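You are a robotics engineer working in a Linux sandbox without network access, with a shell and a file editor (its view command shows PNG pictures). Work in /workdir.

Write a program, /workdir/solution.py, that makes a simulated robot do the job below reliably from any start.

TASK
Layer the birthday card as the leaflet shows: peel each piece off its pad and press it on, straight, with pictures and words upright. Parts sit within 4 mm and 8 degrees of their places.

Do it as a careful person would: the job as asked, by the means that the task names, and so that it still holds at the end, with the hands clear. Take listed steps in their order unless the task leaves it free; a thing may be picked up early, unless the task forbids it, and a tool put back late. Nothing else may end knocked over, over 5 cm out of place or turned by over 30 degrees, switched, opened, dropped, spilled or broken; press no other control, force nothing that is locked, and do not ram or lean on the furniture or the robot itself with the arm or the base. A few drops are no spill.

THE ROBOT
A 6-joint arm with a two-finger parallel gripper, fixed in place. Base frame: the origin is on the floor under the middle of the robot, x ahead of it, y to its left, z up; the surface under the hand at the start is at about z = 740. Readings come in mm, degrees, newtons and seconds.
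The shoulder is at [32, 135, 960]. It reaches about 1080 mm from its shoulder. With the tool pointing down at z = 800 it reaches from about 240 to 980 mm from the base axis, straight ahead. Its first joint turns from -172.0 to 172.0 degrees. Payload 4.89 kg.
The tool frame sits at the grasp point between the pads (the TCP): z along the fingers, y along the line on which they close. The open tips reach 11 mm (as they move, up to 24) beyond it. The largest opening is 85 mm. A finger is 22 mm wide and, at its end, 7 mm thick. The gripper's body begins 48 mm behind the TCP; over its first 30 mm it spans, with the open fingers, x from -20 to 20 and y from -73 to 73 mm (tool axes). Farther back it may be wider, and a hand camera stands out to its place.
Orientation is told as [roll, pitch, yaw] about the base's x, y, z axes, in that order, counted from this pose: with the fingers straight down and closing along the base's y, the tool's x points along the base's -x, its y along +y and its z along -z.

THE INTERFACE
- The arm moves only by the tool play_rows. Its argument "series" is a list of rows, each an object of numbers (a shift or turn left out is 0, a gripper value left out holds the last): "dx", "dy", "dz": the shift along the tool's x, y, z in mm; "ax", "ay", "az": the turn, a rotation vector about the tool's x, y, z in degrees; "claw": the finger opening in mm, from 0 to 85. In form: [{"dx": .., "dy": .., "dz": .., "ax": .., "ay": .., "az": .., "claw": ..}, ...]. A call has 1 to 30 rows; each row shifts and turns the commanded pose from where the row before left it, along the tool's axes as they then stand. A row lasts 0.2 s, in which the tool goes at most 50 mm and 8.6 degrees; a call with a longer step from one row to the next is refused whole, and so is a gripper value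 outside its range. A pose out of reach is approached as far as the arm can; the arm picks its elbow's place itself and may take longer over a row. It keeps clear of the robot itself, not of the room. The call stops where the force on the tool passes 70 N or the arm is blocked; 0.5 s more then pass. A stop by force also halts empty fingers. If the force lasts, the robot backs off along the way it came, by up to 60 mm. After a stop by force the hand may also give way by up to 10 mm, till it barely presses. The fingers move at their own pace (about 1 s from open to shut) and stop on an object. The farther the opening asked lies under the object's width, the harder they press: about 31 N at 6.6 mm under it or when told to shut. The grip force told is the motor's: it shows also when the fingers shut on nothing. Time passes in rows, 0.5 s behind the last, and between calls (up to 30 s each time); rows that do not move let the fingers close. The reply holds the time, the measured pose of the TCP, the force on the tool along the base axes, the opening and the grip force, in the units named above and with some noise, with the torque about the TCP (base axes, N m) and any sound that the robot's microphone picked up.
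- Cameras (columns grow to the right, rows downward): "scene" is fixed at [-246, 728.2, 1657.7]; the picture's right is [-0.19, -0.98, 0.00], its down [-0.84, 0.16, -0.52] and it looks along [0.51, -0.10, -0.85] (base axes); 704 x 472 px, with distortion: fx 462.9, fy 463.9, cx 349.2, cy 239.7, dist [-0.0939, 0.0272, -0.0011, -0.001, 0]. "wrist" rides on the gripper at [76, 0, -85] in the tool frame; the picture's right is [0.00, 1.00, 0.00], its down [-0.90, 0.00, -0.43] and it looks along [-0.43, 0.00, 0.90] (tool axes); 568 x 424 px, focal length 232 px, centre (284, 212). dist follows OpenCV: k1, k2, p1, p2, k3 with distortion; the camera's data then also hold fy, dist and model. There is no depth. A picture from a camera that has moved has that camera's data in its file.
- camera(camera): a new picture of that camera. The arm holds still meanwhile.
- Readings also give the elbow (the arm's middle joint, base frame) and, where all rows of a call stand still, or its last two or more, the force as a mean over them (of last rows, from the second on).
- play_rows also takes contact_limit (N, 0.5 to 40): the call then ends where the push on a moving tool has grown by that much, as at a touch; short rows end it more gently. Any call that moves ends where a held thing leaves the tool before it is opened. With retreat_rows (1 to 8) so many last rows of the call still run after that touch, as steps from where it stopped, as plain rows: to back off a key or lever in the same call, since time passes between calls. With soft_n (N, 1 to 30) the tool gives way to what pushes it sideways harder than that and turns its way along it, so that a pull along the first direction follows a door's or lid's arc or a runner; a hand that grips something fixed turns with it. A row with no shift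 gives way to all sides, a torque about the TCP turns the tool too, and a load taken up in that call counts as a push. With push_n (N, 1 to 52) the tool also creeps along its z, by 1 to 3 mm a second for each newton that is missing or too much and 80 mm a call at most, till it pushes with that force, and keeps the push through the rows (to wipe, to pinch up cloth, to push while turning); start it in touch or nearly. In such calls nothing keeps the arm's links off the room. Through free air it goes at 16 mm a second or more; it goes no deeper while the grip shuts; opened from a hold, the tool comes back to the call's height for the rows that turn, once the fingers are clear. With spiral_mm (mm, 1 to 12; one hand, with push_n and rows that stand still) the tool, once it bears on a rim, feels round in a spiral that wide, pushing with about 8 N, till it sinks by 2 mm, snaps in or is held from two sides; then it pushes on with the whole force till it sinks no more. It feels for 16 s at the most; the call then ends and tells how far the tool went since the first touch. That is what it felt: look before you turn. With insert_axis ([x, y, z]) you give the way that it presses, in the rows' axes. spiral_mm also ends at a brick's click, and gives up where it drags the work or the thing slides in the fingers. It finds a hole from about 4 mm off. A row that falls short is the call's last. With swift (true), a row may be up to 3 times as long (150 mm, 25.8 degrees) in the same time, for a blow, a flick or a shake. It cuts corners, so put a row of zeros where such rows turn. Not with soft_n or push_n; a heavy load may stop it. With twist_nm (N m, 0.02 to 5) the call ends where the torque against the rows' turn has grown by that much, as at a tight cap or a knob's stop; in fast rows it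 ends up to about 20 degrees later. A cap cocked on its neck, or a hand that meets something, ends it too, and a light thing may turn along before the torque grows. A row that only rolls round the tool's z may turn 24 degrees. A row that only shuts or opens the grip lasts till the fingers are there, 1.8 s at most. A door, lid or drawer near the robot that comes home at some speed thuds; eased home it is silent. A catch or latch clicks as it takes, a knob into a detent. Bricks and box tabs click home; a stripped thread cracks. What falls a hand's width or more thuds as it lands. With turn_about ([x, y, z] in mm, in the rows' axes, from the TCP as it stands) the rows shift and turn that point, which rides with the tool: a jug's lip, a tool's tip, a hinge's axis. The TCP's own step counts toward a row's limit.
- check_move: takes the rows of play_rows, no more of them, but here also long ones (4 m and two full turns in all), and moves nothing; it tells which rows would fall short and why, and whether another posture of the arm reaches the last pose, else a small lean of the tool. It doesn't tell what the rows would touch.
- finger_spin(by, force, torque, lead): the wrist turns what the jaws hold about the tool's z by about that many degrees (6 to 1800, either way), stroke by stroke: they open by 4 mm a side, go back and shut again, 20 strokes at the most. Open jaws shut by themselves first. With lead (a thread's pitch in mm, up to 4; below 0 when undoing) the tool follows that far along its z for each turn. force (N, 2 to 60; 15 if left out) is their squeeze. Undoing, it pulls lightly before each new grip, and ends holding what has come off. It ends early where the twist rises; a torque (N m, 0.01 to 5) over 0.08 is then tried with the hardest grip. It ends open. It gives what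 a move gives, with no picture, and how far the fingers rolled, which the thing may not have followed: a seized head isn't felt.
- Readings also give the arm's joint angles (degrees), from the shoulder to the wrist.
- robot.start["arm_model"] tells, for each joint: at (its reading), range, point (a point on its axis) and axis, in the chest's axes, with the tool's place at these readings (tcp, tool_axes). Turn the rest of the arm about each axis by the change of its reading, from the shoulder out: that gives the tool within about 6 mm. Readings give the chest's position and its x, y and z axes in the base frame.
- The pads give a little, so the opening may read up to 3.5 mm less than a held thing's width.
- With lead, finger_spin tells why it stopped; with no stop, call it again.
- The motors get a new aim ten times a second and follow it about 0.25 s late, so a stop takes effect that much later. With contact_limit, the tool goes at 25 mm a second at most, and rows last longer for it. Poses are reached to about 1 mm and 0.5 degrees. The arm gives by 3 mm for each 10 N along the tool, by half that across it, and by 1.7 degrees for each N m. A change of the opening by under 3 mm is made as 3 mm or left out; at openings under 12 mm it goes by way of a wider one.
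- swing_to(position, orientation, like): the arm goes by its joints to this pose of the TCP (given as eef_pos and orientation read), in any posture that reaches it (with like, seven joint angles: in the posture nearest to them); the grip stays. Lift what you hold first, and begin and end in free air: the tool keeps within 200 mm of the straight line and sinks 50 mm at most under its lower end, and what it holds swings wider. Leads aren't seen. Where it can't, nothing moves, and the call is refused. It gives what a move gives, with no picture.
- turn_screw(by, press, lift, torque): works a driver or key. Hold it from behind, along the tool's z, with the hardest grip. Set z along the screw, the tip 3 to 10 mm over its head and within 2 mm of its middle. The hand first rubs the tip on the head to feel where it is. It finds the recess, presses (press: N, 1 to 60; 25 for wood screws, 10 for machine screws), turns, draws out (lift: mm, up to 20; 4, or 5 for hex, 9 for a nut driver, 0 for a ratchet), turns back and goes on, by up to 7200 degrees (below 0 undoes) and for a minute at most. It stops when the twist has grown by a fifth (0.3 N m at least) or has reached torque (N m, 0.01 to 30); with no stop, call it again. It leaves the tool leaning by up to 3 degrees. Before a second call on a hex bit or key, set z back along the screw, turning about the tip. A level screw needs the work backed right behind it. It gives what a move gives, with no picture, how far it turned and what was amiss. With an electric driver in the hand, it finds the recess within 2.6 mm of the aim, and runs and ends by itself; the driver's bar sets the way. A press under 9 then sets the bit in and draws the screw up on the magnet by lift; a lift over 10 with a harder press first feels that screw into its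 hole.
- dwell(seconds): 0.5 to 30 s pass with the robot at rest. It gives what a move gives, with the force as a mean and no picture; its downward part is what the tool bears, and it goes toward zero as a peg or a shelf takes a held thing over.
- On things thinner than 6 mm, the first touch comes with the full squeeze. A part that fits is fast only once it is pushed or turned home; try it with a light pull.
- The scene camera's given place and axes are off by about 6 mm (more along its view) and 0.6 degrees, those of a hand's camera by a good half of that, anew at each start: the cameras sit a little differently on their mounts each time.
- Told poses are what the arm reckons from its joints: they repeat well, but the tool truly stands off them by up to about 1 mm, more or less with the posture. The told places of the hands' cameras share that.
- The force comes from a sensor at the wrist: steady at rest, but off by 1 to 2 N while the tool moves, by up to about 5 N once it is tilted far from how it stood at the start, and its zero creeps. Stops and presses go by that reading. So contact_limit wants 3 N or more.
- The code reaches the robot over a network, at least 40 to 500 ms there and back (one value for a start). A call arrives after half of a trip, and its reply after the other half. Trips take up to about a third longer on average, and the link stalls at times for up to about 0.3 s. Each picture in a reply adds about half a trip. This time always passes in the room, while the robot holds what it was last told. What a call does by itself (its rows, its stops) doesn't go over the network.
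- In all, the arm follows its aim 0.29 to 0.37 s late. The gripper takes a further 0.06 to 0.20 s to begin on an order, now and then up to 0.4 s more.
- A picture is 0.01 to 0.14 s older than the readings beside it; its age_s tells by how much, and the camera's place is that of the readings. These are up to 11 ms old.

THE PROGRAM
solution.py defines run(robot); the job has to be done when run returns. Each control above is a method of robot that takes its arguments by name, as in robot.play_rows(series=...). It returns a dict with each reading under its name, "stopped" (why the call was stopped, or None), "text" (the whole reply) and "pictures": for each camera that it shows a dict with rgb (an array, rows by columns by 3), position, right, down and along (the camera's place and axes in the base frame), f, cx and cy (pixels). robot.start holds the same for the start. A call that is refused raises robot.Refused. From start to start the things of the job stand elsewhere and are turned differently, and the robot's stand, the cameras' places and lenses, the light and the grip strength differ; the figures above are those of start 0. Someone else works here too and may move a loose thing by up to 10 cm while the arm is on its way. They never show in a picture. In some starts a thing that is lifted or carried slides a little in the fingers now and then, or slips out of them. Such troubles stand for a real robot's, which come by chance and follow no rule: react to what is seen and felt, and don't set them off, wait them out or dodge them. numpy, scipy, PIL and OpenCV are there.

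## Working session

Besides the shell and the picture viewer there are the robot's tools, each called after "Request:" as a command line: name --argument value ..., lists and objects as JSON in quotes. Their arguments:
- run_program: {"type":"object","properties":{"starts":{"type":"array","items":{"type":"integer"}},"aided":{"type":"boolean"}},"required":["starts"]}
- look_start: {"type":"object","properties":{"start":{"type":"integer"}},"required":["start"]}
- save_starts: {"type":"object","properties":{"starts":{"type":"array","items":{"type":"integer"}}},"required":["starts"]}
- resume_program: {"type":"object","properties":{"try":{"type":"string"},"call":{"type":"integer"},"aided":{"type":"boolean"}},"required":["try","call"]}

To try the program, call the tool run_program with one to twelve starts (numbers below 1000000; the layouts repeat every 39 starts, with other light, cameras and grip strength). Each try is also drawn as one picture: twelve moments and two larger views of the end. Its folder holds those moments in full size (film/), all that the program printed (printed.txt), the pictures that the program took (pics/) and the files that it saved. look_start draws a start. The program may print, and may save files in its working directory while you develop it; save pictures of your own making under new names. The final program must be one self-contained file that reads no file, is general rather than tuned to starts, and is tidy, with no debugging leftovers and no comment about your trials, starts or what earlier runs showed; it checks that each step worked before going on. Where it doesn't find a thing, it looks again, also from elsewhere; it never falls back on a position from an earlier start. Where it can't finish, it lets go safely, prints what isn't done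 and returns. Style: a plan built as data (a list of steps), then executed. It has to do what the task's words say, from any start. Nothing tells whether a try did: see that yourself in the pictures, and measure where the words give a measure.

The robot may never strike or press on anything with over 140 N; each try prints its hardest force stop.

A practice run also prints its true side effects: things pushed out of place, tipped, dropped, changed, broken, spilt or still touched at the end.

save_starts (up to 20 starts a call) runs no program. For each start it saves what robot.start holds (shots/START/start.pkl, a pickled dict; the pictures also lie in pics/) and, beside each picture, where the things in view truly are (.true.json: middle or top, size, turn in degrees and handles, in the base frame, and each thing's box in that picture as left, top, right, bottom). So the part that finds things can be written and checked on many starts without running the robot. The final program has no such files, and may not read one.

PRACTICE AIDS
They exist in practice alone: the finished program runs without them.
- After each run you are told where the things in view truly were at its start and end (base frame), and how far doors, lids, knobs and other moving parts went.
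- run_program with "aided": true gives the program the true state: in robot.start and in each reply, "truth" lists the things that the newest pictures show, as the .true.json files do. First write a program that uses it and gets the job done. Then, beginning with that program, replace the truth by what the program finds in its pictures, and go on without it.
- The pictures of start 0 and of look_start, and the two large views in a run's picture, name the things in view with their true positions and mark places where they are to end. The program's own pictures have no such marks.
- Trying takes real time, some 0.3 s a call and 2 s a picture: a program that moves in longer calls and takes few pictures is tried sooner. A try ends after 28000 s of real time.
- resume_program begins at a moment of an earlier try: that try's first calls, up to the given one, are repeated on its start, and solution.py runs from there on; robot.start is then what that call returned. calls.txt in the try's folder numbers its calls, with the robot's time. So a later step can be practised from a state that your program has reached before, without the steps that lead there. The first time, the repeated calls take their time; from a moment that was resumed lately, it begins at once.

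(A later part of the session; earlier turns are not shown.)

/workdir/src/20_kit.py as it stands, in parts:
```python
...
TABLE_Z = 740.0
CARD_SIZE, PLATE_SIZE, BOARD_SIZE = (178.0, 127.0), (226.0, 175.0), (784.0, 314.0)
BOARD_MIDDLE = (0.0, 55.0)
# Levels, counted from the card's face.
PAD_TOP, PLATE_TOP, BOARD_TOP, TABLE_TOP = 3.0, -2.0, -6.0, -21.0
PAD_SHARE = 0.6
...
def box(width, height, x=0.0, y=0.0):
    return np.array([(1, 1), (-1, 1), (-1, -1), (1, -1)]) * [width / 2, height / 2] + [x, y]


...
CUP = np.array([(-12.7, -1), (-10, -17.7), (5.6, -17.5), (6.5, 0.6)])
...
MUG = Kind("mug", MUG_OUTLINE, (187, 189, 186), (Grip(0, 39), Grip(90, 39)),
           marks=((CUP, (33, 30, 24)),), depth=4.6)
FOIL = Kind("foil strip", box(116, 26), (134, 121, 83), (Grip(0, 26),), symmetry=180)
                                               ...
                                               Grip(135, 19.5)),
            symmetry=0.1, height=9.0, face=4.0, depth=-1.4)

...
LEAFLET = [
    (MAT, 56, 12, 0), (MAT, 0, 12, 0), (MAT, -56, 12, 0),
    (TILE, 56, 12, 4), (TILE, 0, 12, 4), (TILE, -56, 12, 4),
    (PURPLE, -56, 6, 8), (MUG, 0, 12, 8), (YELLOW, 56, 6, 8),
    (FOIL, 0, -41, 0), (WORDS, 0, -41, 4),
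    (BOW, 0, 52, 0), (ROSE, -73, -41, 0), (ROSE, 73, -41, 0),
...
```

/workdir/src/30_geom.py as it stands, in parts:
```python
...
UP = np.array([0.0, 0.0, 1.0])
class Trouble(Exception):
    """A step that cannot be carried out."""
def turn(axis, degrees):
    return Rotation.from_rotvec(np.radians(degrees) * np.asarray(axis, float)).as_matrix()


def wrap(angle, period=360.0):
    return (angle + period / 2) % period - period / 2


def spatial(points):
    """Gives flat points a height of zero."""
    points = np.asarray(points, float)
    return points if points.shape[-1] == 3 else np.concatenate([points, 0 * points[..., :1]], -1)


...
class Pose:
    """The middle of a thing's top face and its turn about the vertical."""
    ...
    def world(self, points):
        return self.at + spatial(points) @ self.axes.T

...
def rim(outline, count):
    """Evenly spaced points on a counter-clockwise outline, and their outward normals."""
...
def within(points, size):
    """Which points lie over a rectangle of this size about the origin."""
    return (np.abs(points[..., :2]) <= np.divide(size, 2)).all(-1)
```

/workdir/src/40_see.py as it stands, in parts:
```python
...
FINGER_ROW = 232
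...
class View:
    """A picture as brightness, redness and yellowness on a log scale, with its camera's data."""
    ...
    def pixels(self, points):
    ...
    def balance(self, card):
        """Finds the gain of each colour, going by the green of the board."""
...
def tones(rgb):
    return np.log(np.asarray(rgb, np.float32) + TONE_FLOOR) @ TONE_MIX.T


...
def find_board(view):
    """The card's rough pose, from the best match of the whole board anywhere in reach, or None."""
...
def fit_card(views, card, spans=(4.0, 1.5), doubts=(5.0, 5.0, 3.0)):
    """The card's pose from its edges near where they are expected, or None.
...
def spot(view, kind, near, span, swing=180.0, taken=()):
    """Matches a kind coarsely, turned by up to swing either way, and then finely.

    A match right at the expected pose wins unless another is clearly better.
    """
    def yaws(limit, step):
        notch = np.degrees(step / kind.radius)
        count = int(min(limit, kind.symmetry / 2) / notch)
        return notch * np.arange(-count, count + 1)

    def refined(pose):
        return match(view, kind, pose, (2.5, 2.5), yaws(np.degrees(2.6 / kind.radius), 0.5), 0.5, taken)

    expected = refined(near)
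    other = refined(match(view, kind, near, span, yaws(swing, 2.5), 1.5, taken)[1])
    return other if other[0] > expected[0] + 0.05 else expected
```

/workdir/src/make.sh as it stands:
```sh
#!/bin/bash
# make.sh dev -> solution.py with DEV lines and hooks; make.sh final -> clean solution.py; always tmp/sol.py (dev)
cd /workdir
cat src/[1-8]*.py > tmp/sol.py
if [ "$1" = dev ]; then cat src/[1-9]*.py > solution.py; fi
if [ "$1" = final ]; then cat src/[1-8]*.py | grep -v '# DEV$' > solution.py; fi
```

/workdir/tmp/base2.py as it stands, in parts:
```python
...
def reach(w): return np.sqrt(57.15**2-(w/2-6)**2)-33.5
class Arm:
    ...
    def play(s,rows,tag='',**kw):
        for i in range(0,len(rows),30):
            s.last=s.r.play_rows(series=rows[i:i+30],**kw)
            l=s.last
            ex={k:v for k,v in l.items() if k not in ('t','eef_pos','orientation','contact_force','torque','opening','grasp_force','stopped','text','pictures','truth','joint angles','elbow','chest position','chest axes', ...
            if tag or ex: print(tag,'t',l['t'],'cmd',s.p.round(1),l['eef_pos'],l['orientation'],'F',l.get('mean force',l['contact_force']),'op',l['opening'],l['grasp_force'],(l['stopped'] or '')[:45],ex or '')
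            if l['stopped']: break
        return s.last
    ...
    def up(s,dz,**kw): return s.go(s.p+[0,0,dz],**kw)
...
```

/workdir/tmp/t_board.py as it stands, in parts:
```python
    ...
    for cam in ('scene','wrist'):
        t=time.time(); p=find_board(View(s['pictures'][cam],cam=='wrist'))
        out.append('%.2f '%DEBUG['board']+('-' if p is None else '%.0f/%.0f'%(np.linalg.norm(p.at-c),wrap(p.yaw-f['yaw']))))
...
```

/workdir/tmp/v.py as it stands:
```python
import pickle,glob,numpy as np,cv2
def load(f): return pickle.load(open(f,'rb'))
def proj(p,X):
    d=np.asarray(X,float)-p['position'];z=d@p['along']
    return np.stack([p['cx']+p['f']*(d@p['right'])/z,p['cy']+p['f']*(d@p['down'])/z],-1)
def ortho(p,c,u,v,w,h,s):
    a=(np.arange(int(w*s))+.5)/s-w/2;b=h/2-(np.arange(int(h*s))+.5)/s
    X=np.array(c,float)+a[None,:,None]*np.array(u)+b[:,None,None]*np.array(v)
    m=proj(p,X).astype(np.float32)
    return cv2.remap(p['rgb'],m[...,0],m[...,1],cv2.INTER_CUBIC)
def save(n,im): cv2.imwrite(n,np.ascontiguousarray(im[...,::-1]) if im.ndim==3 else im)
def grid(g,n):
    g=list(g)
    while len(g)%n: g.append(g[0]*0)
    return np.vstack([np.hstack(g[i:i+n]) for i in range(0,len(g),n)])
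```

```bash
cd /workdir; python - <<'E'
s=open('src/40_see.py').read()
s=s.replace("    return other if other[0] > expected[0] + 0.05 else expected","    lead = min(0.05, 0.01 * distance(other[1].at, expected[1].at))\n    return other if other[0] > expected[0] + lead else expected")
open('src/40_see.py','w').write(s)
s=open('src/20_kit.py').read()
s=s.replace("marks=((CUP, (33, 30, 24)),), depth=4.6","marks=((CUP, (33, 30, 24)), (box(18, 8, 0, 5), (190, 165, 158))), depth=4.6").replace("symmetry=0.1","symmetry=0")
s=s.replace("BOARD_MIDDLE = (0.0, 55.0)\n","BOARD_MIDDLE = (0.0, 55.0)\nSTOP_SPANS = ((200.0, 60.0), (60.0, 149.0))\n")
open('src/20_kit.py','w').write(s)
open('src/30_geom.py','a').write('''

def distance(a, b):
    """How far two points lie apart as seen from above."""
    return float(np.linalg.norm(np.subtract(a[:2], b[:2])))
''')
E
cat > src/50_arm.py <<'E'


# The arm.

FINGERS_DOWN = np.diag([-1.0, 1.0, -1.0])
CAMERA_IN_TOOL = np.array([76.0, 0.0, -86.0])
FINGER_WIDTH, FINGER_THICKNESS = 22.0, 7.0
SURE_REACH = 800.0
TOUCH_FORCE, PRESS_FORCE, GIVE_PER_NEWTON = 5.0, 9.0, 0.42


def tip_reach(opening):
    """How far the fingertips stand beyond the TCP; they swing on links as they open."""
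    return np.sqrt(57.15 ** 2 - (opening / 2 - 6) ** 2) - 33.5


class Arm:
    """Moves the tool in base coordinates; at and axes follow the pose that is commanded."""

    def __init__(self, robot):
        self.robot, self.reading, self.holding = robot, robot.start, False
        self.at, self.axes = self.measured()

    def measured(self):
        spin = Rotation.from_euler("xyz", self.reading["orientation"], degrees=True)
        return np.array(self.reading["eef_pos"], float), spin.as_matrix() @ FINGERS_DOWN

    def rows(self, at, axes, step, twist):
        spin = Rotation.from_matrix(self.axes.T @ axes).as_rotvec(degrees=True)
        count = int(max(np.linalg.norm(at - self.at) / step, np.linalg.norm(spin) / twist)) + 1
        shifts = [(at - self.at) @ self.axes @ turn(spin, i / count) for i in range(count)]
        return [dict(zip(("dx", "dy", "dz", "ax", "ay", "az"), (np.r_[shift, spin] / count).tolist()))
                for shift in shifts]

    def reaches(self, at, axes):
        """Whether the arm reaches a pose with a little to spare."""
        if np.hypot(*at[:2]) < SURE_REACH:
            return True
        rows = self.rows(at * [1.012, 1.012, 1.0], axes, 2000.0, 360.0)
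        return "would fall short" not in self.robot.check_move(series=rows)

    def move(self, at, axes=None, step=40.0, claw=None, rest=0, limit=None):
        """Goes straight to a pose. Returns whether a touch of limit newtons ended the way early."""
        at, axes = np.array(at, float), self.axes if axes is None else axes
        options = {} if limit is None else {"contact_limit": limit}
        for _ in range(3):
            rows = self.rows(at, axes, step, 8.0) + [{"dz": 0.0}] * rest
            if claw is not None:
                rows = [{**row, "claw": float(claw)} for row in rows]
            for first in range(0, len(rows), 30):
                self.reading = self.robot.play_rows(series=rows[first:first + 30], **options)
                if self.reading["stopped"]:
                    break
            why, (real_at, real_axes) = self.reading["stopped"], self.measured()
            if why: DEBUG['log']('stop', why[:60], real_at)  # DEV
            if not why:
                self.at, self.axes = at, axes
                if abs(self.push()) < 2.5:
                    lag = Rotation.from_matrix(axes.T @ real_axes).as_rotvec(degrees=True)
                    self.at, self.axes = (at + real_at) / 2, axes @ turn(lag, 0.3)
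                return False
            if limit is not None and "left the tool" not in why:
                way = at - self.at
                self.at = self.at + way * (way @ (real_at - self.at)) / max(way @ way, 1e-6)
                return True
            self.at, self.axes = real_at, real_axes
            if "left the tool" not in why:
                break
            if self.holding:
                self.holding = False
                raise Trouble("it slipped out of the fingers")
        raise Trouble(f"the arm was stopped: {why}")

    def lift(self, by, **options):
        return self.move(self.at + by * UP, **options)

    def settle(self, at):
        """Makes up for what the tool still lacks of a place in free air."""
        for _ in range(3):
            lack = at - self.measured()[0]
            if not 0.5 < np.linalg.norm(lack) < 4.0:
                return
            aim = self.at + lack
            self.move(aim, rest=1)
            self.at = aim

    def feel(self, level):
        """Sinks to a touch that is due at this height of the TCP. Returns how far above it that was."""
        before = np.inf
        for _ in range(5):
            touched = self.move([*self.at[:2], level - 7.0], step=1.0, limit=TOUCH_FORCE)
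            height = self.measured()[0][2]
            if not touched or height < level + 1.0 or before - height < 0.5:
                break
            before = height
        return height - level

    def push(self):
        return self.reading.get("mean force", self.reading["contact_force"])[2]

    def bear_down(self, idle):
        """From a touch, pushes with PRESS_FORCE over the idle reading."""
        self.lift(-PRESS_FORCE * GIVE_PER_NEWTON, step=1.0, rest=5)
        for _ in range(3):
            lack = PRESS_FORCE - (self.push() - idle)
            if lack < 2.0:
                return
            self.lift(-lack * GIVE_PER_NEWTON, step=1.0, rest=5)
        raise Trouble("it gave way under the press")

    def claw(self, *openings):
        for _ in range(2):
            self.reading = self.robot.play_rows(series=[{"claw": float(gap)} for gap in openings])
            if not self.reading["stopped"]:
                return
            self.at, self.axes = self.measured()

    def grips(self):
        return self.reading["grasp_force"] > 4.0 and self.reading["opening"] > 3.0
E
cat > src/60_job.py <<'E'


# The job.

FOUND, CONFIRMED = 0.5, 0.42
CARRY_HEIGHT = 24.0
SQUEEZE, RELEASE_GAP, PRESS_OPENING = 3.0, 5.0, 5.0
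LAID_WITHIN, KEPT_WITHIN = (2.5, 5.0), (3.3, 6.5)


@dataclass(eq=False)
class Part:
    """One piece: its place on the card, where it is now, and where its pad stands."""
    kind: Kind
    place: np.ndarray
    pose: Pose = None
    pad: Pose = None
    done: bool = False

    def __str__(self):
        return f"the {self.kind.name} for ({self.place[0]:.0f}, {self.place[1]:.0f})"


@dataclass(frozen=True)
class Hold:
    """The tool's pose in a piece's own frame, the piece's width there and the opening to get at it."""
    at: np.ndarray
    axes: np.ndarray
    width: float
    opening: float

    def tool(self, at, axes):
        return at + axes @ self.at, axes @ self.axes

    def tips(self, at, axes, opening):
        """Points that the fingertips sweep between this opening and the piece."""
        gaps = np.linspace(self.width + 2, opening + 2 * FINGER_THICKNESS, 5)
        points = [(x, side * gap / 2, tip_reach(self.width)) for side in (-1, 1) for gap in gaps
                  for x in np.linspace(-0.5, 0.5, 5) * FINGER_WIDTH]
        tool_at, tool_axes = self.tool(at, axes)
        return tool_at + np.array(points) @ tool_axes.T


def holds(kind):
    """Ways to hold a kind of piece, the plainest first. Leaning the tool extends the arm's reach."""
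    slides = (0.0, 0.25, -0.25) if len(kind.outline) == 4 else (0.0,)
    leans = (0, 8, -8, 16, -16, 24, -24, 32, -32)
    for lean, room, slide, grip, flip in product(leans, (12.0, 6.0), slides, kind.grips, (0, 180)):
        ahead = turn(UP, grip.turn)[:, 0]
        axes = turn(UP, grip.turn + flip) @ turn([0, 1, 0], lean) @ FINGERS_DOWN
        depth = kind.depth - 0.4 * FINGER_WIDTH * np.sin(np.radians(abs(lean)))
        tips = ahead * (grip.shift + slide * abs(ahead[:2] @ kind.size)) - (kind.face + depth) * UP
        yield Hold(tips - axes[:, 2] * tip_reach(grip.width), axes, grip.width, grip.width + room)


class Job:
    """What is known about the kit, and the steps that a plan is made of."""

    def __init__(self, robot):
        self.robot, self.arm = robot, Arm(robot)
        self.parts = [Part(kind, np.array([x, y, level + kind.face])) for kind, x, y, level in LEAFLET]
        self.mount = np.zeros(6)
        self.card = self.hold = None
        self.idle = 0.0

    # What lies where.

    def place(self, part):
        return Pose(self.card.world(part.place), self.card.yaw)

    def twins(self, part):
        return [other.pose.at for other in self.parts
                if other is not part and other.kind is part.kind and other.pose]

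    def ground(self, points, part):
        """The height of whatever lies under these points, leaving out one part."""
        local = self.card.local(points)
        level = np.where(within(local - spatial(BOARD_MIDDLE), BOARD_SIZE), BOARD_TOP, TABLE_TOP)
        level[within(local, PLATE_SIZE)] = PLATE_TOP
        for size in (CARD_SIZE, *STOP_SPANS):
            level[within(local, size)] = 0.0
        level += self.card.at[2]
        for other in self.parts:
            kind, blocks = other.kind, []
            if other.pad:
                blocks.append((other.pad, PAD_SHARE * kind.size, self.card.at[2] + PAD_TOP))
            if other.pose and other is not part:
                blocks.append((other.pose, kind.size, other.pose.at[2] - kind.face + kind.height))
            for pose, size, top in blocks:
                level = np.maximum(level, top * within(pose.local(points), size))
        return level

    def resting(self, part, pose):
        """The height and the axes of a part that has sunk as low as its ground lets it."""
        kind = part.kind
        points = np.concatenate([share * rim(kind.outline, 80)[0] for share in np.linspace(0, 0.96, 9)])
        ground = self.ground(pose.world(points), part)
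        rise_x, rise_y, level = linprog([0, 0, 1], -(spatial(points) + UP), -ground, bounds=(None, None)).x
        slope = np.hypot(rise_x, rise_y) + 1e-9
        tilt = turn([rise_y / slope, -rise_x / slope, 0], np.degrees(np.arcsin(min(slope, 0.6))))
        return level + kind.face, pose.axes @ tilt

    def fits(self, part, pose, tolerance):
        place = self.place(part)
        return distance(pose.at, place.at) <= tolerance[0] and abs(wrap(pose.yaw - place.yaw)) <= tolerance[1]

    # Moving and looking.

    def wrist_turn(self, axes):
        """How far a tool's axes are turned from the middle of the wrist's range over this board."""
        ahead = -axes[:, 0] @ self.card.axes
        return abs(np.degrees(np.arctan2(ahead[0], ahead[1])))

    def travel(self, at, axes, **options):
        """Goes to a pose above the kit; a long turn passes through the middle of the wrist's range."""
        if self.card and axes[:, 0] @ self.arm.axes[:, 0] < -0.5:
            self.arm.move((at + self.arm.at) / 2, turn(UP, self.card.yaw + 90) @ FINGERS_DOWN, **options)
        self.arm.move(at, axes, rest=1, **options)

    def above(self, at, axes, opening):
        """The point over this one at which the fingertips clear the kit."""
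        return np.r_[at[:2], self.card.at[2] + CARRY_HEIGHT + tip_reach(opening) + 40 * abs(axes[2, 1])]

    def rise(self):
        """Goes straight up until the fingertips clear the kit."""
        clear = self.above(self.arm.at, self.arm.axes, self.arm.reading["opening"])
        if clear[2] > self.arm.at[2] + 1.0:
            self.arm.move(clear, step=5.0, rest=1)

    def view(self, camera="wrist"):
        view = View(self.robot.camera(camera=camera)["pictures"][camera], camera == "wrist")
        if camera == "wrist":
            view.mount = self.mount
        if self.card:
            view.balance(self.card)
        return view

    def look(self, point, yaw, height, claw=None):
        """A wrist picture of a point from this far above it; the tool leans if it is out of reach."""
        sideways = np.cross(point, UP) / np.hypot(*point[:2])
        for lean in (0, 10, 20, 30, 40):
            axes = turn(sideways, lean) @ turn(UP, yaw) @ FINGERS_DOWN
            at = point - axes @ (CAMERA_IN_TOOL + [-0.17 * height, 0, height])
            if self.arm.reaches(at, axes):
                self.travel(at, axes, claw=claw)
                return self.view()
        raise Trouble("the camera can't be brought over it")

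    def between_fingers(self, view, part, near, shade):
        """Matches a part that shows between the fingers, which shade it."""
        view = copy(view)
        view.last_row, view.gain = view.tones.shape[0] - 2, view.gain * shade
        return spot(view, part.kind, near, (20, 20), 25)

    def in_hand(self):
        """Where the held piece is, going by the hold."""
        at, axes = self.arm.measured()
        axes = axes @ self.hold.axes.T
        return Pose(at - axes @ self.hold.at, np.degrees(np.arctan2(axes[1, 0], axes[0, 0])))

    def follow_card(self, view):
        """Updates the card's pose within its play. Returns whether it was there."""
        card = fit_card([view], self.card)
        DEBUG['log']('card', DEBUG['card'], card and self.card.local(card.at))  # DEV
        self.card = card or self.card
        return card is not None

    def room_views(self):
        """Views that may show the board: the fixed camera's, then more from a sweep of the arm."""
        yield self.view("scene")
        self.arm.move([*self.arm.at[:2], TABLE_Z + 360])
        for bearing in (40, 80, 40, 0, -40):
            spin = turn(UP, bearing)
            self.arm.move(spin @ [560, 0, TABLE_Z + 360], spin @ FINGERS_DOWN, rest=1)
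            yield self.view()
            yield self.view("scene")

    def sightings(self, part, views):
        """The best match of a part in each view, the likeliest first."""
        found = []
        for view in views:
            level = self.card.at[2] + PAD_TOP + part.kind.face
            middle = view.points(np.array([[view.picture["cx"], 0.6 * FINGER_ROW]]), level)[0]
            height = view.camera()[0][2] - level
            found.append(spot(view, part.kind, Pose(middle, self.card.yaw),
                              (0.8 * height, 0.48 * height), taken=self.twins(part)))
        DEBUG['log']('sight', part.kind.name, [(s, self.card.local(p.at)[:2], wrap(p.yaw - self.card.yaw)) for s, p in found])  # DEV
        return [pose for score, pose in sorted(found, key=lambda item: -item[0]) if score > 0.3]

    def board_views(self, stations, height):
        return [self.look(self.card.world(np.add(BOARD_MIDDLE, station)), self.card.yaw + 90, height, 85)
                for station in stations]

    def guesses(self, part):
        """Where a part may be: where it was last, then what ever wider searches turn up."""
        if part.pose:
            yield part.pose
        self.find_card()
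        if part.pose:
            yield part.pose
        yield from self.sightings(part, self.board_views([(-230, -10), (0, -10), (230, -10)], 300))
        stations = [(x, y) for y in (-120, 70) for x in (-300, -100, 100, 300)]
        yield from self.sightings(part, self.board_views(stations, 240))[:4]

    # The steps.

    def find_card(self):
        """Finds the board and its card. If they have been moved, all that lies on them went along."""
        for view in self.room_views():
            rough = find_board(view)
            if rough:
                view = self.look(rough.world([0, 35]), rough.yaw + 90, 380)
                rough = find_board(view)
            if rough and self.card:
                rough = Pose(np.r_[rough.at[:2], self.card.at[2]], rough.yaw)
            card = rough and fit_card([view], rough, (24, 12, 6), (30, 30, 10))
            if card:
                break
        else:
            raise Trouble("the card is nowhere to be seen")
        old, self.card = self.card, card
        if old and (distance(old.at, card.at) > 3 or abs(wrap(card.yaw - old.yaw)) > 2):
            for part in self.parts:
                part.pose, part.pad = (
                    pose and Pose(card.world(old.local(pose.at)), pose.yaw + card.yaw - old.yaw)
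                    for pose in (part.pose, part.pad))

    def calibrate(self):
        """Finds how the wrist camera sits, from views of the card and a touch on it."""
        views = [self.look(self.card.world(aim), self.card.yaw + yaw, height) for aim, yaw, height in
                 (((0, 0), 180, 230), ((70, 0), 90, 180), ((-70, 0), 90, 180), ((0, 0), 0, 230))]
        mount_doubts = (10, 10, 20, 1, 1, 0.5)
        card = fit_card(views, self.card, (24, 12, 5, 2), (30, 30, 10, 10, *mount_doubts))
        if not card:
            raise Trouble("the views of the card don't agree")
        touch = card.at + tip_reach(30) * UP
        self.travel(touch + 25 * UP, card.axes @ FINGERS_DOWN, claw=30)
        self.arm.move(touch + 8 * UP, step=6.0)
        felt = Pose(card.at + self.arm.feel(touch[2]) * UP, card.yaw)
        self.rise()
        DEBUG['log']('level', card.at, felt.at[2], views[0].mount)  # DEV
        card = fit_card(views, felt, (3, 1.5), (5, 5, 3, 0.02, *mount_doubts))
        if not card:
            raise Trouble("the card's height as felt doesn't agree with its views")
        self.card, self.mount = card, views[0].mount

    def survey(self):
        """Finds the pieces on their pads; of like pieces, the nearest to the card goes first."""
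        views = self.board_views([(230, -10), (0, -10), (-230, -10)], 300)
        for kind in dict.fromkeys(part.kind for part in self.parts):
            parts = [part for part in self.parts if part.kind is kind]
            for part in parts:
                part.pose = next(iter(self.sightings(part, views)), None)
            poses = sorted((part.pose for part in parts),
                           key=lambda pose: distance(pose.at, self.card.at) if pose else np.inf)
            for part, pose in zip(parts, poses):
                part.pose = part.pad = pose

    def locate(self, part):
        """Finds a part in a picture taken from straight above it."""
        kind = part.kind
        for guess in self.guesses(part):
            for yaw in (kind.grips[0].turn, 90 - kind.grips[0].turn):
                view = self.look(guess.at, self.card.yaw + yaw, 170, 70)
                score, pose = spot(view, kind, guess, (70, 70), taken=self.twins(part))
                DEBUG['seen']('locate', self, part, score, pose)  # DEV
                if score < CONFIRMED:
                    break
                if score > FOUND and distance(pose.at, guess.at) < 15:
                    return self.note(part, pose, view)
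                guess = pose
        raise Trouble("it is nowhere to be seen")

    def note(self, part, pose, view):
        """Records where a part was seen, at the height at which it must be lying there."""
        if not part.pose or distance(pose.at, part.pose.at) > 6:
            self.over_card(part)
        if part.pad and distance(pose.at, part.pad.at) < 4 and abs(wrap(pose.yaw - part.pad.yaw)) < 6:
            part.pad = pose
        level = self.resting(part, pose)[0]
        if abs(level - pose.at[2]) > 1.0:
            pose = Pose(view.points(view.pixels(pose.at[None]), level)[0], pose.yaw)
            pose = spot(view, part.kind, pose, (5, 5), 10)[1]
        part.pose = pose

    def choose_hold(self, part, axes):
        """The plainest hold in reach that has room for the fingers, else the one with most room."""
        at, best, refused = part.pose.at, None, []
        spare = max(part.kind.depth + 0.6, 1.2)
        for hold in holds(part.kind):
            tool_at, tool_axes = hold.tool(at, axes)
            if max(self.wrist_turn(tool_axes), self.wrist_turn(self.card.axes @ hold.axes)) > 115:
                continue
            tips = hold.tips(at, axes, hold.opening)
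            lack = max(0.0, (self.ground(tips, part) + 0.3 - tips[:, 2]).max())
            if (best and lack > best[0] - 0.2) or any(np.allclose(hold.axes, a) for a in refused):
                continue
            if not self.arm.reaches(self.above(tool_at, tool_axes, hold.width), tool_axes):
                refused.append(hold.axes)
                continue
            best = lack, replace(hold, at=hold.at + lack * UP)
            if lack <= spare:
                break
        DEBUG['log']('hold', best and (best[0], best[1].at, best[1].width, best[1].opening), 'tilt', np.degrees(np.arccos(min(1, axes[2, 2]))))  # DEV
        if not best or best[0] > spare + 1.5:
            raise Trouble("the fingers can't get at it")
        return best[1]

    def peel(self, part):
        """Takes a part by its edges and lifts it off what it lies on."""
        arm, axes = self.arm, self.resting(part, part.pose)[1]
        self.hold = hold = self.choose_hold(part, axes)
        at, axes = hold.tool(part.pose.at, axes)
        self.travel(self.above(at, axes, hold.width), axes, claw=hold.opening)
        arm.move(at + (part.kind.height + part.kind.depth + 3) * UP, step=8.0)
        if all(arm.move(at, step=2.5, limit=TOUCH_FORCE + 1) for _ in range(2)):
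            if arm.measured()[0][2] > at[2] + max(part.kind.depth, 0) + 1.2:
                raise Trouble("a finger came down on something")
        else:
            arm.settle(at)
        arm.claw(hold.width + 3, hold.width - SQUEEZE)
        if not arm.grips():
            arm.claw(hold.width - 2 * SQUEEZE)
        DEBUG['log']('grip', arm.reading['opening'], arm.reading['grasp_force'], arm.measured()[0] - at)  # DEV
        if not arm.grips() or abs(arm.reading["opening"] - hold.width) > 5:
            raise Trouble("the fingers didn't close on it")
        arm.holding = True
        self.rise()
        if not arm.grips():
            raise Trouble("it stayed behind")

    def carry(self, part):
        """Brings the held part over its place, and looks how it sits in the fingers."""
        for _ in range(3):
            at, axes = self.hold.tool(self.place(part).at, self.card.axes)
            try:
                self.travel(self.above(at, axes, self.hold.width), axes, step=20.0)
            finally:
                part.pose = self.in_hand()
            if not self.arm.grips():
                raise Trouble("it slipped out of the fingers")
            view = self.view()
            if self.follow_card(view):
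                break
            self.find_card()
        else:
            raise Trouble("the card's edges don't show")
        score, pose = self.between_fingers(view, part, part.pose, 0.68)
        DEBUG['seen']('hand', self, part, score, pose)  # DEV
        slid = distance(pose.at, part.pose.at) > 1.5 or abs(wrap(pose.yaw - part.pose.yaw)) > 3
        if score > CONFIRMED and slid:
            DEBUG['log']('SLID', part.pose.local(pose.at), pose.yaw - part.pose.yaw)  # DEV
            at, axes = self.arm.measured()
            self.hold = replace(self.hold, at=pose.local(at), axes=pose.axes.T @ axes)

    def lower(self, part):
        """Sinks until the part or the fingertips touch down."""
        arm, hold, place = self.arm, self.hold, self.place(part)
        at, axes = hold.tool(place.at, place.axes)
        tips = hold.tips(place.at, place.axes, hold.width)
        at = at + max(0.0, (self.ground(tips, part) - tips[:, 2]).max()) * UP
        if distance(at, arm.at) > 3:
            self.travel(self.above(at, axes, hold.width), axes)
        part.pose = place
        arm.move(at + 5 * UP, axes, step=5.0, rest=3)
        self.idle = arm.push()
        arm.settle(np.r_[at[:2], arm.measured()[0][2]])
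        early = arm.feel(at[2])
        DEBUG['log']('lower', early, arm.measured()[0] - at)  # DEV
        if not arm.grips():
            raise Trouble("it slipped out of the fingers")

    def press_held(self, part):
        """Presses on a part that stands out below the fingertips."""
        self.arm.bear_down(self.idle)
        gap = self.arm.measured()[0][2] - tip_reach(self.arm.reading["opening"]) - self.card.at[2]
        DEBUG['log']('pressheld', self.arm.push() - self.idle, gap)  # DEV
        self.arm.move([*self.arm.at[:2], self.arm.measured()[0][2] - RELAX], step=1.0)
        if not 0.3 < gap < 3.5:
            raise Trouble("the fingers took the press in its stead")

    def release(self, part):
        """Lets go, backs off and looks that the part lies in its place, not on a finger."""
        arm, hold, down = self.arm, self.hold, self.arm.measured()[0]
        arm.holding = False
        for _ in range(5):
            arm.claw(hold.width + RELEASE_GAP)
            self.rise()
            view = self.view()
            self.follow_card(view)
            score, pose = self.between_fingers(view, part, self.place(part), 0.85)
            DEBUG['seen']('laid', self, part, score, pose)  # DEV
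            if score > CONFIRMED and self.fits(part, pose, LAID_WITHIN):
                part.pose = pose
                return
            held_score, held = self.between_fingers(view, part, self.in_hand(), 0.68)
            if held_score < max(score, 0.35) or distance(held.at, self.in_hand().at) > 7:
                return self.check(part, LAID_WITHIN)
            DEBUG['log']('CLING', held_score)  # DEV
            arm.move(down + UP, step=4.0)
            arm.claw(hold.width - SQUEEZE)
        raise Trouble("it clings to a finger")

    def press(self, part):
        """Presses a part on with the fingertips, and slides them off it so that it stays down."""
        arm, kind = self.arm, part.kind
        at = part.pose.at + (kind.height - kind.face + tip_reach(PRESS_OPENING)) * UP
        axes = self.card.axes @ FINGERS_DOWN
        self.travel(self.above(at, axes, PRESS_OPENING), axes, claw=PRESS_OPENING)
        arm.move(at + 4 * UP, step=3.0, rest=3)
        self.idle = arm.push()
        early = arm.feel(at[2])
        if abs(early) > 1.8:
            raise Trouble("it doesn't lie at the height of its layer")
        arm.bear_down(self.idle)
        DEBUG['log']('press', early, arm.push() - self.idle, arm.reading['opening'])  # DEV
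        arm.move([*arm.at[:2], at[2] + early + 1.6], step=1.5, rest=1)
        lack = at[2] + early + 0.8 - arm.measured()[0][2]
        if lack > 0:
            arm.lift(lack + 0.5, rest=1)
        DEBUG['log']('exit', arm.measured()[0][2] - at[2] - early)  # DEV
        arm.move(arm.at + self.card.axes @ [3.0, 0, 0.3], step=1.0)
        self.rise()

    def over_card(self, part):
        """A view of a part's place with an end of the card; the card is sought anew if it is gone."""
        x, y, level = part.place
        for height in (max(150, 3.3 * part.kind.radius), 230):
            aim = [x or min(0.0, 0.46 * height - 98), y, level]
            view = self.look(self.card.world(aim), self.card.yaw + part.kind.grips[0].turn, height, 70)
            if self.follow_card(view):
                return view
            self.find_card()
        raise Trouble("the card's edges don't show")

    def check(self, part, tolerance):
        """Looks from above that a part lies in its place."""
        kind, view = part.kind, self.over_card(part)
        score, pose = spot(view, kind, self.place(part), (20, 20), taken=self.twins(part))
        DEBUG['seen']('check', self, part, score, pose)  # DEV
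        washed_out = not kind.marks and (view.gain * kind.colour).min() > 190 and (view.gain * kind.colour).max() > 245
        if score > CONFIRMED and self.fits(part, pose, tolerance):
            part.pose = pose
        elif not washed_out:
            raise Trouble("it doesn't lie in its place")

    def confirm(self, part):
        """Marks a part as done if it still lies in its place after the press."""
        self.check(part, KEPT_WITHIN)
        part.done = True

    def let_go(self):
        """Sets down what the fingers may hold and lifts them clear of the kit."""
        arm, raised = self.arm, self.arm.holding
        arm.holding = False
        if arm.grips():
            if raised:
                arm.feel(self.card.at[2] + TABLE_TOP + tip_reach(arm.reading["opening"]))
            arm.claw(min(85.0, arm.reading["opening"] + RELEASE_GAP + 2))
        if self.card:
            self.rise()

    def withdraw(self):
        self.let_go()
        self.arm.move([*self.arm.at[:2], max(self.arm.at[2], TABLE_Z + 200)])
E
cat > src/70_plan.py <<'E'


# The plan.

TRIES = 6


@dataclass(frozen=True)
class Step:
    action: Callable
    part: Part = None


def make_plan(parts):
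    plan = [Step(Job.find_card), Step(Job.calibrate), Step(Job.survey)]
    for part in parts:
        fixing = (Job.press_held, Job.release) if part.kind.depth < 0 else (Job.release, Job.press)
        actions = (Job.locate, Job.peel, Job.carry, Job.lower, *fixing, Job.confirm)
        plan += [Step(action, part) for action in actions]
    return plan


def execute(job, plan):
    """Takes the steps in order. After one that fails, the steps of its part begin again."""
    index, failures = 0, Counter()
    while index < len(plan):
        step = plan[index]
        try:
            DEBUG['step'](job, step)  # DEV
            step.action(job, *([step.part] if step.part else []))
            index += 1
        except (Trouble, job.robot.Refused) as trouble:
            print(f"{step.action.__name__} failed on {step.part or 'the kit'}: {trouble}")
            failures[step.part] += 1
            if failures[step.part] == TRIES:
                return
            job.let_go()
            index = [other.part for other in plan].index(step.part)


def run(robot):
    job = Job(robot)
    DEBUG['job'] = job  # DEV
    for stage in (lambda: execute(job, make_plan(job.parts)), job.withdraw):
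        try:
            stage()
        except (Trouble, robot.Refused) as trouble:
            print(f"The hand could not get clear: {trouble}")
    left = [str(part) for part in job.parts if not part.done]
    print("Not done: " + "; ".join(left) if left else "The card is finished.")
E
cat > src/10_head.py <<'E'
"""Layers the birthday card: peels each piece off its pad, lays it in its place and presses it on."""
from collections import Counter
from collections.abc import Callable
from copy import copy
from dataclasses import dataclass, replace
from itertools import product

import cv2
import numpy as np
from scipy.optimize import least_squares, linprog
from scipy.spatial.transform import Rotation
DEBUG = {'log': lambda *a: None, 'seen': lambda *a: None, 'step': lambda *a: None}  # DEV
RELAX = 0.5  # DEV
E
cat > src/90_dev.py <<'E'


# ---- dev hooks (never in the final file)
import pickle, re, time
_run = run
class Proxy:
    def __init__(s, r): s.r = r; s.start = r.start; s.Refused = r.Refused; s.truth = r.start.get('truth'); s.n = 0; s.tag = ''; s.hook = None
    def check_move(s, **k): return s.r.check_move(**k)
    def play_rows(s, **k):
        r = s.hook(s, k) if s.hook else None
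        r = r or s.r.play_rows(**k); s.truth = r.get('truth') or s.truth; return r
    def camera(s, camera):
        r = s.r.camera(camera=camera); s.truth = r.get('truth'); j = DEBUG['job']
        pickle.dump(dict(pic=r['pictures'][camera], truth=s.truth, mount=j.mount, card=j.card and (j.card.at, j.card.yaw), last={k: v for k, v in j.arm.reading.items() if k not in ('pictures', 'truth')}), open(f'{s.n:03d}_{s.tag}.pkl', 'wb')); s.n += 1
        return r
def fmt(x):
    if isinstance(x, (float, np.floating)): return '%.2f' % x if abs(x) < 1 else '%.1f' % x
    if isinstance(x, (list, tuple, np.ndarray)): return '[' + ' '.join(fmt(y) for y in x) + ']'
    return str(x)
def log(*a):
    t = ' '.join(fmt(x) for x in a); open('log.txt', 'a').write(t + '\n')
    if str(a[0]).isupper(): print(DEBUG['robot'].tag, t)
def true_of(part, at):
    T = [t for t in DEBUG['robot'].truth or [] if part.kind.name.split()[0] in t['name']]
    return min(T, key=lambda t: distance(t['centre'], at)) if T else None
def seen(tag, job, part, score, pose):
    t = true_of(part, pose.at); p = job.place(part)
    log(tag, 'pic', DEBUG['robot'].n - 1, score, 'vs place', p.local(pose.at), wrap(pose.yaw - p.yaw), *(('vs truth', (pose.at - t['centre']) @ job.card.axes, wrap(pose.yaw - t['yaw']), 'tilt', t['tilt']) if t else ()))
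def step(job, st):
    r = DEBUG['robot']; r.tag = st.action.__name__ + ('_%d' % job.parts.index(st.part) if st.part else ''); log('--', r.tag, st.part or '', job.arm.reading['t'], 'cpu', time.process_time())
    if 'inject' in globals(): inject(job, st)
def run(robot):
    DEBUG.update(robot=Proxy(robot), log=log, seen=seen, step=step)
    if 'before' in globals(): before()
    _run(DEBUG['robot'])
    if 'after' in globals(): after(DEBUG['job'])
E
cat > tmp/judge.py <<'E'
"""judge.py runs/NNN_* : final errors from the last aided truth (dev)"""
import sys; sys.path.insert(0,'tmp')
from v import *; from sol import *
for d in sys.argv[1:]:
    T={}
    T=load(sorted(glob.glob(d+'/*.pkl'))[-1])['truth']
    c=[t for t in T if 'blank' in t['name']][0]; card=Pose(np.array(c['centre']),c['yaw']); out=[]
    for k,x,y,z in LEAFLET:
        L=[t for t in T if k.name.split()[0] in t['name']]
        if not L: out.append('?'); continue
        t=min(L,key=lambda t:distance(card.local(t['centre']),(x,y))); out.append('%.1f/%d'%(distance(card.local(t['centre']),(x,y)),wrap(t['yaw']-card.yaw)))
    print(d,*out)
E
cat > src/91_test.py <<'E'
def after(job):
    DEBUG['robot'].tag = 'end'; job.look(job.card.at, job.card.yaw + 90, 200)
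E
src/make.sh dev; python -c "import solution"
```

```text
(no output)
```

Request:
run_program --starts '[14,31]' --aided true

```text
start 14: the program ran to its end; ended at 643 s after 432 calls; force stops 0; side effects: none; picture: runs/024_start14/film.png
truly, at the start (base frame, mm): floral mat middle [145.0, 788.0, 766.0], turned -45.0 degrees; dandelion tile middle [216.0, 859.0, 766.0], turned -45.0 degrees; floral mat middle [87.0, 846.0, 766.0], turned -45.0 degrees; dandelion tile middle [158.0, 917.0, 766.0], turned -45.0 degrees; floral mat middle [29.0, 904.0, 766.0], turned -45.0 degrees; dandelion tile middle [100.0, 975.0, 766.0], turned -45.0 degrees; mug topper middle [519.0, 555.0, 766.0], turned -45.0 degrees; purple butterfly topper middle [463.0, 612.0, 766.0], turned -45.0 degrees; yellow butterfly topper middle [576.0, 499.0, 766.0], turned -45.0 degrees; champagne foil strip middle [329.0, 831.0, 766.0], turned -45.0 degrees; sentiment strip middle [435.0, 725.0, 766.0], turned -45.0 degrees; paper rose middle [392.0, 541.0, 769.0], turned -45.0 degrees; paper rose middle [435.0, 499.0, 769.0], turned -45.0 degrees; resin bow middle [491.0, 442.0, 768.0], turned -45.0 degrees; penciled card blank middle [279.0, 675.0, 760.0], turned -45.0 degrees; card making board middle [318.0, 714.0, 752.0], turned -45.0 degrees
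truly, at the end (base frame, mm): floral mat middle [327.0, 646.0, 763.0], turned -45.0 degrees; dandelion tile middle [329.0, 645.0, 767.0], turned -45.0 degrees; floral mat middle [289.0, 684.0, 763.0], turned -45.0 degrees; dandelion tile middle [288.0, 684.0, 767.0], turned -45.0 degrees; floral mat middle [249.0, 723.0, 763.0], turned -45.0 degrees; dandelion tile middle [249.0, 724.0, 767.0], turned -45.0 degrees; mug topper middle [288.0, 685.0, 771.0], turned -46.0 degrees; purple butterfly topper middle [245.0, 720.0, 771.0], turned -44.0 degrees; yellow butterfly topper middle [323.0, 641.0, 771.0], turned -45.0 degrees; champagne foil strip middle [251.0, 646.0, 763.0], turned -45.0 degrees; sentiment strip middle [251.0, 647.0, 767.0], turned -45.0 degrees; paper rose middle [199.0, 698.0, 765.0], turned -45.0 degrees; paper rose middle [303.0, 595.0, 765.0], turned -45.0 degrees; resin bow middle [318.0, 714.0, 765.0], turned -45.0 degrees; penciled card blank middle [280.0, 676.0, 760.0], turned -45.0 degrees; card making board middle [318.0, 714.0, 752.0], turned -45.0 degrees
carry_9 SLID [-2.0 0.50 0.00] 0.00
press_held failed on the bow for (0, 52): the fingers took the press in its stead
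carry_11 SLID [0.50 -1.5 0.00] 0.00
The card is finished.

start 31: the program ran to its end; ended at 432 s after 209 calls; force stops 0; side effects: pressed on wallx- with the arm or base; picture: runs/024_start31/film.png
truly, at the start (base frame, mm): floral mat middle [560.0, 505.0, 766.0], turned -90.0 degrees; dandelion tile middle [660.0, 505.0, 766.0], turned -90.0 degrees; floral mat middle [560.0, 587.0, 766.0], turned -90.0 degrees; dandelion tile middle [660.0, 587.0, 766.0], turned -90.0 degrees; floral mat middle [560.0, 669.0, 766.0], turned -90.0 degrees; dandelion tile middle [660.0, 669.0, 766.0], turned -90.0 degrees; mug topper middle [660.0, 75.0, 766.0], turned -90.0 degrees; purple butterfly topper middle [660.0, 155.0, 766.0], turned -90.0 degrees; yellow butterfly topper middle [660.0, -5.0, 766.0], turned -90.0 degrees; champagne foil strip middle [720.0, 405.0, 766.0], turned -90.0 degrees; sentiment strip middle [720.0, 255.0, 766.0], turned -90.0 degrees; paper rose middle [560.0, 155.0, 769.0], turned -90.0 degrees; paper rose middle [560.0, 95.0, 769.0], turned -90.0 degrees; resin bow middle [560.0, 15.0, 768.0], turned -90.0 degrees; penciled card blank middle [575.0, 330.0, 760.0], turned -90.0 degrees; card making board middle [630.0, 330.0, 752.0], turned -90.0 degrees
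truly, at the end (base frame, mm): floral mat middle [537.0, -199.0, 744.0], turned -19.0 degrees; dandelion tile middle [660.0, 505.0, 766.0], turned -90.0 degrees; floral mat middle [479.0, -198.0, 746.0], turned -31.0 degrees; dandelion tile middle [660.0, 587.0, 766.0], turned -90.0 degrees; floral mat middle [560.0, 669.0, 766.0], turned -90.0 degrees; dandelion tile middle [660.0, 669.0, 766.0], turned -90.0 degrees; mug topper middle [660.0, 75.0, 766.0], turned -90.0 degrees; purple butterfly topper middle [660.0, 155.0, 766.0], turned -90.0 degrees; yellow butterfly topper middle [660.0, -5.0, 766.0], turned -90.0 degrees; champagne foil strip middle [720.0, 405.0, 766.0], turned -90.0 degrees; sentiment strip middle [720.0, 255.0, 766.0], turned -90.0 degrees; paper rose middle [560.0, 155.0, 769.0], turned -90.0 degrees; paper rose middle [560.0, 95.0, 769.0], turned -90.0 degrees; resin bow middle [560.0, 15.0, 768.0], turned -90.0 degrees; card making board middle [630.0, 330.0, 752.0], turned -90.0 degrees; birthday card leaflet middle [917.0, 342.0, 873.0], turned -91.0 degrees
carry failed on the floral mat for (0, 12): it slipped out of the fingers
peel failed on the floral mat for (0, 12): the fingers didn't close on it
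carry failed on the floral mat for (0, 12): the arm was stopped: stopped in row 16: the arm was blocked (forearm on something outside); the commanded pose is now the measured one
locate failed on the floral mat for (0, 12): the arm was stopped: stopped in row 16: the arm was blocked (forearm on something outside); the commanded pose is now the measured one
locate failed on the floral mat for (0, 12): the arm was stopped: stopped in row 16: the arm was blocked (forearm on something outside); the commanded pose is now the measured one
locate failed on the floral mat for (0, 12): the arm was stopped: stopped in row 16: the arm was blocked (forearm on something outside); the commanded pose is now the measured one
Not done: the floral mat for (0, 12); the floral mat for (-56, 12); the dandelion tile for (56, 12); the dandelion tile for (0, 12); the dandelion tile for (-56, 12); the purple butterfly for (-56, 6); the mug for (0, 12); the yellow butterfly for (56, 6); the foil strip for (0, -41); the sentiment strip for (0, -41); the bow for (0, 52); the rose for (-73, -41); the rose for (73, -41)
```

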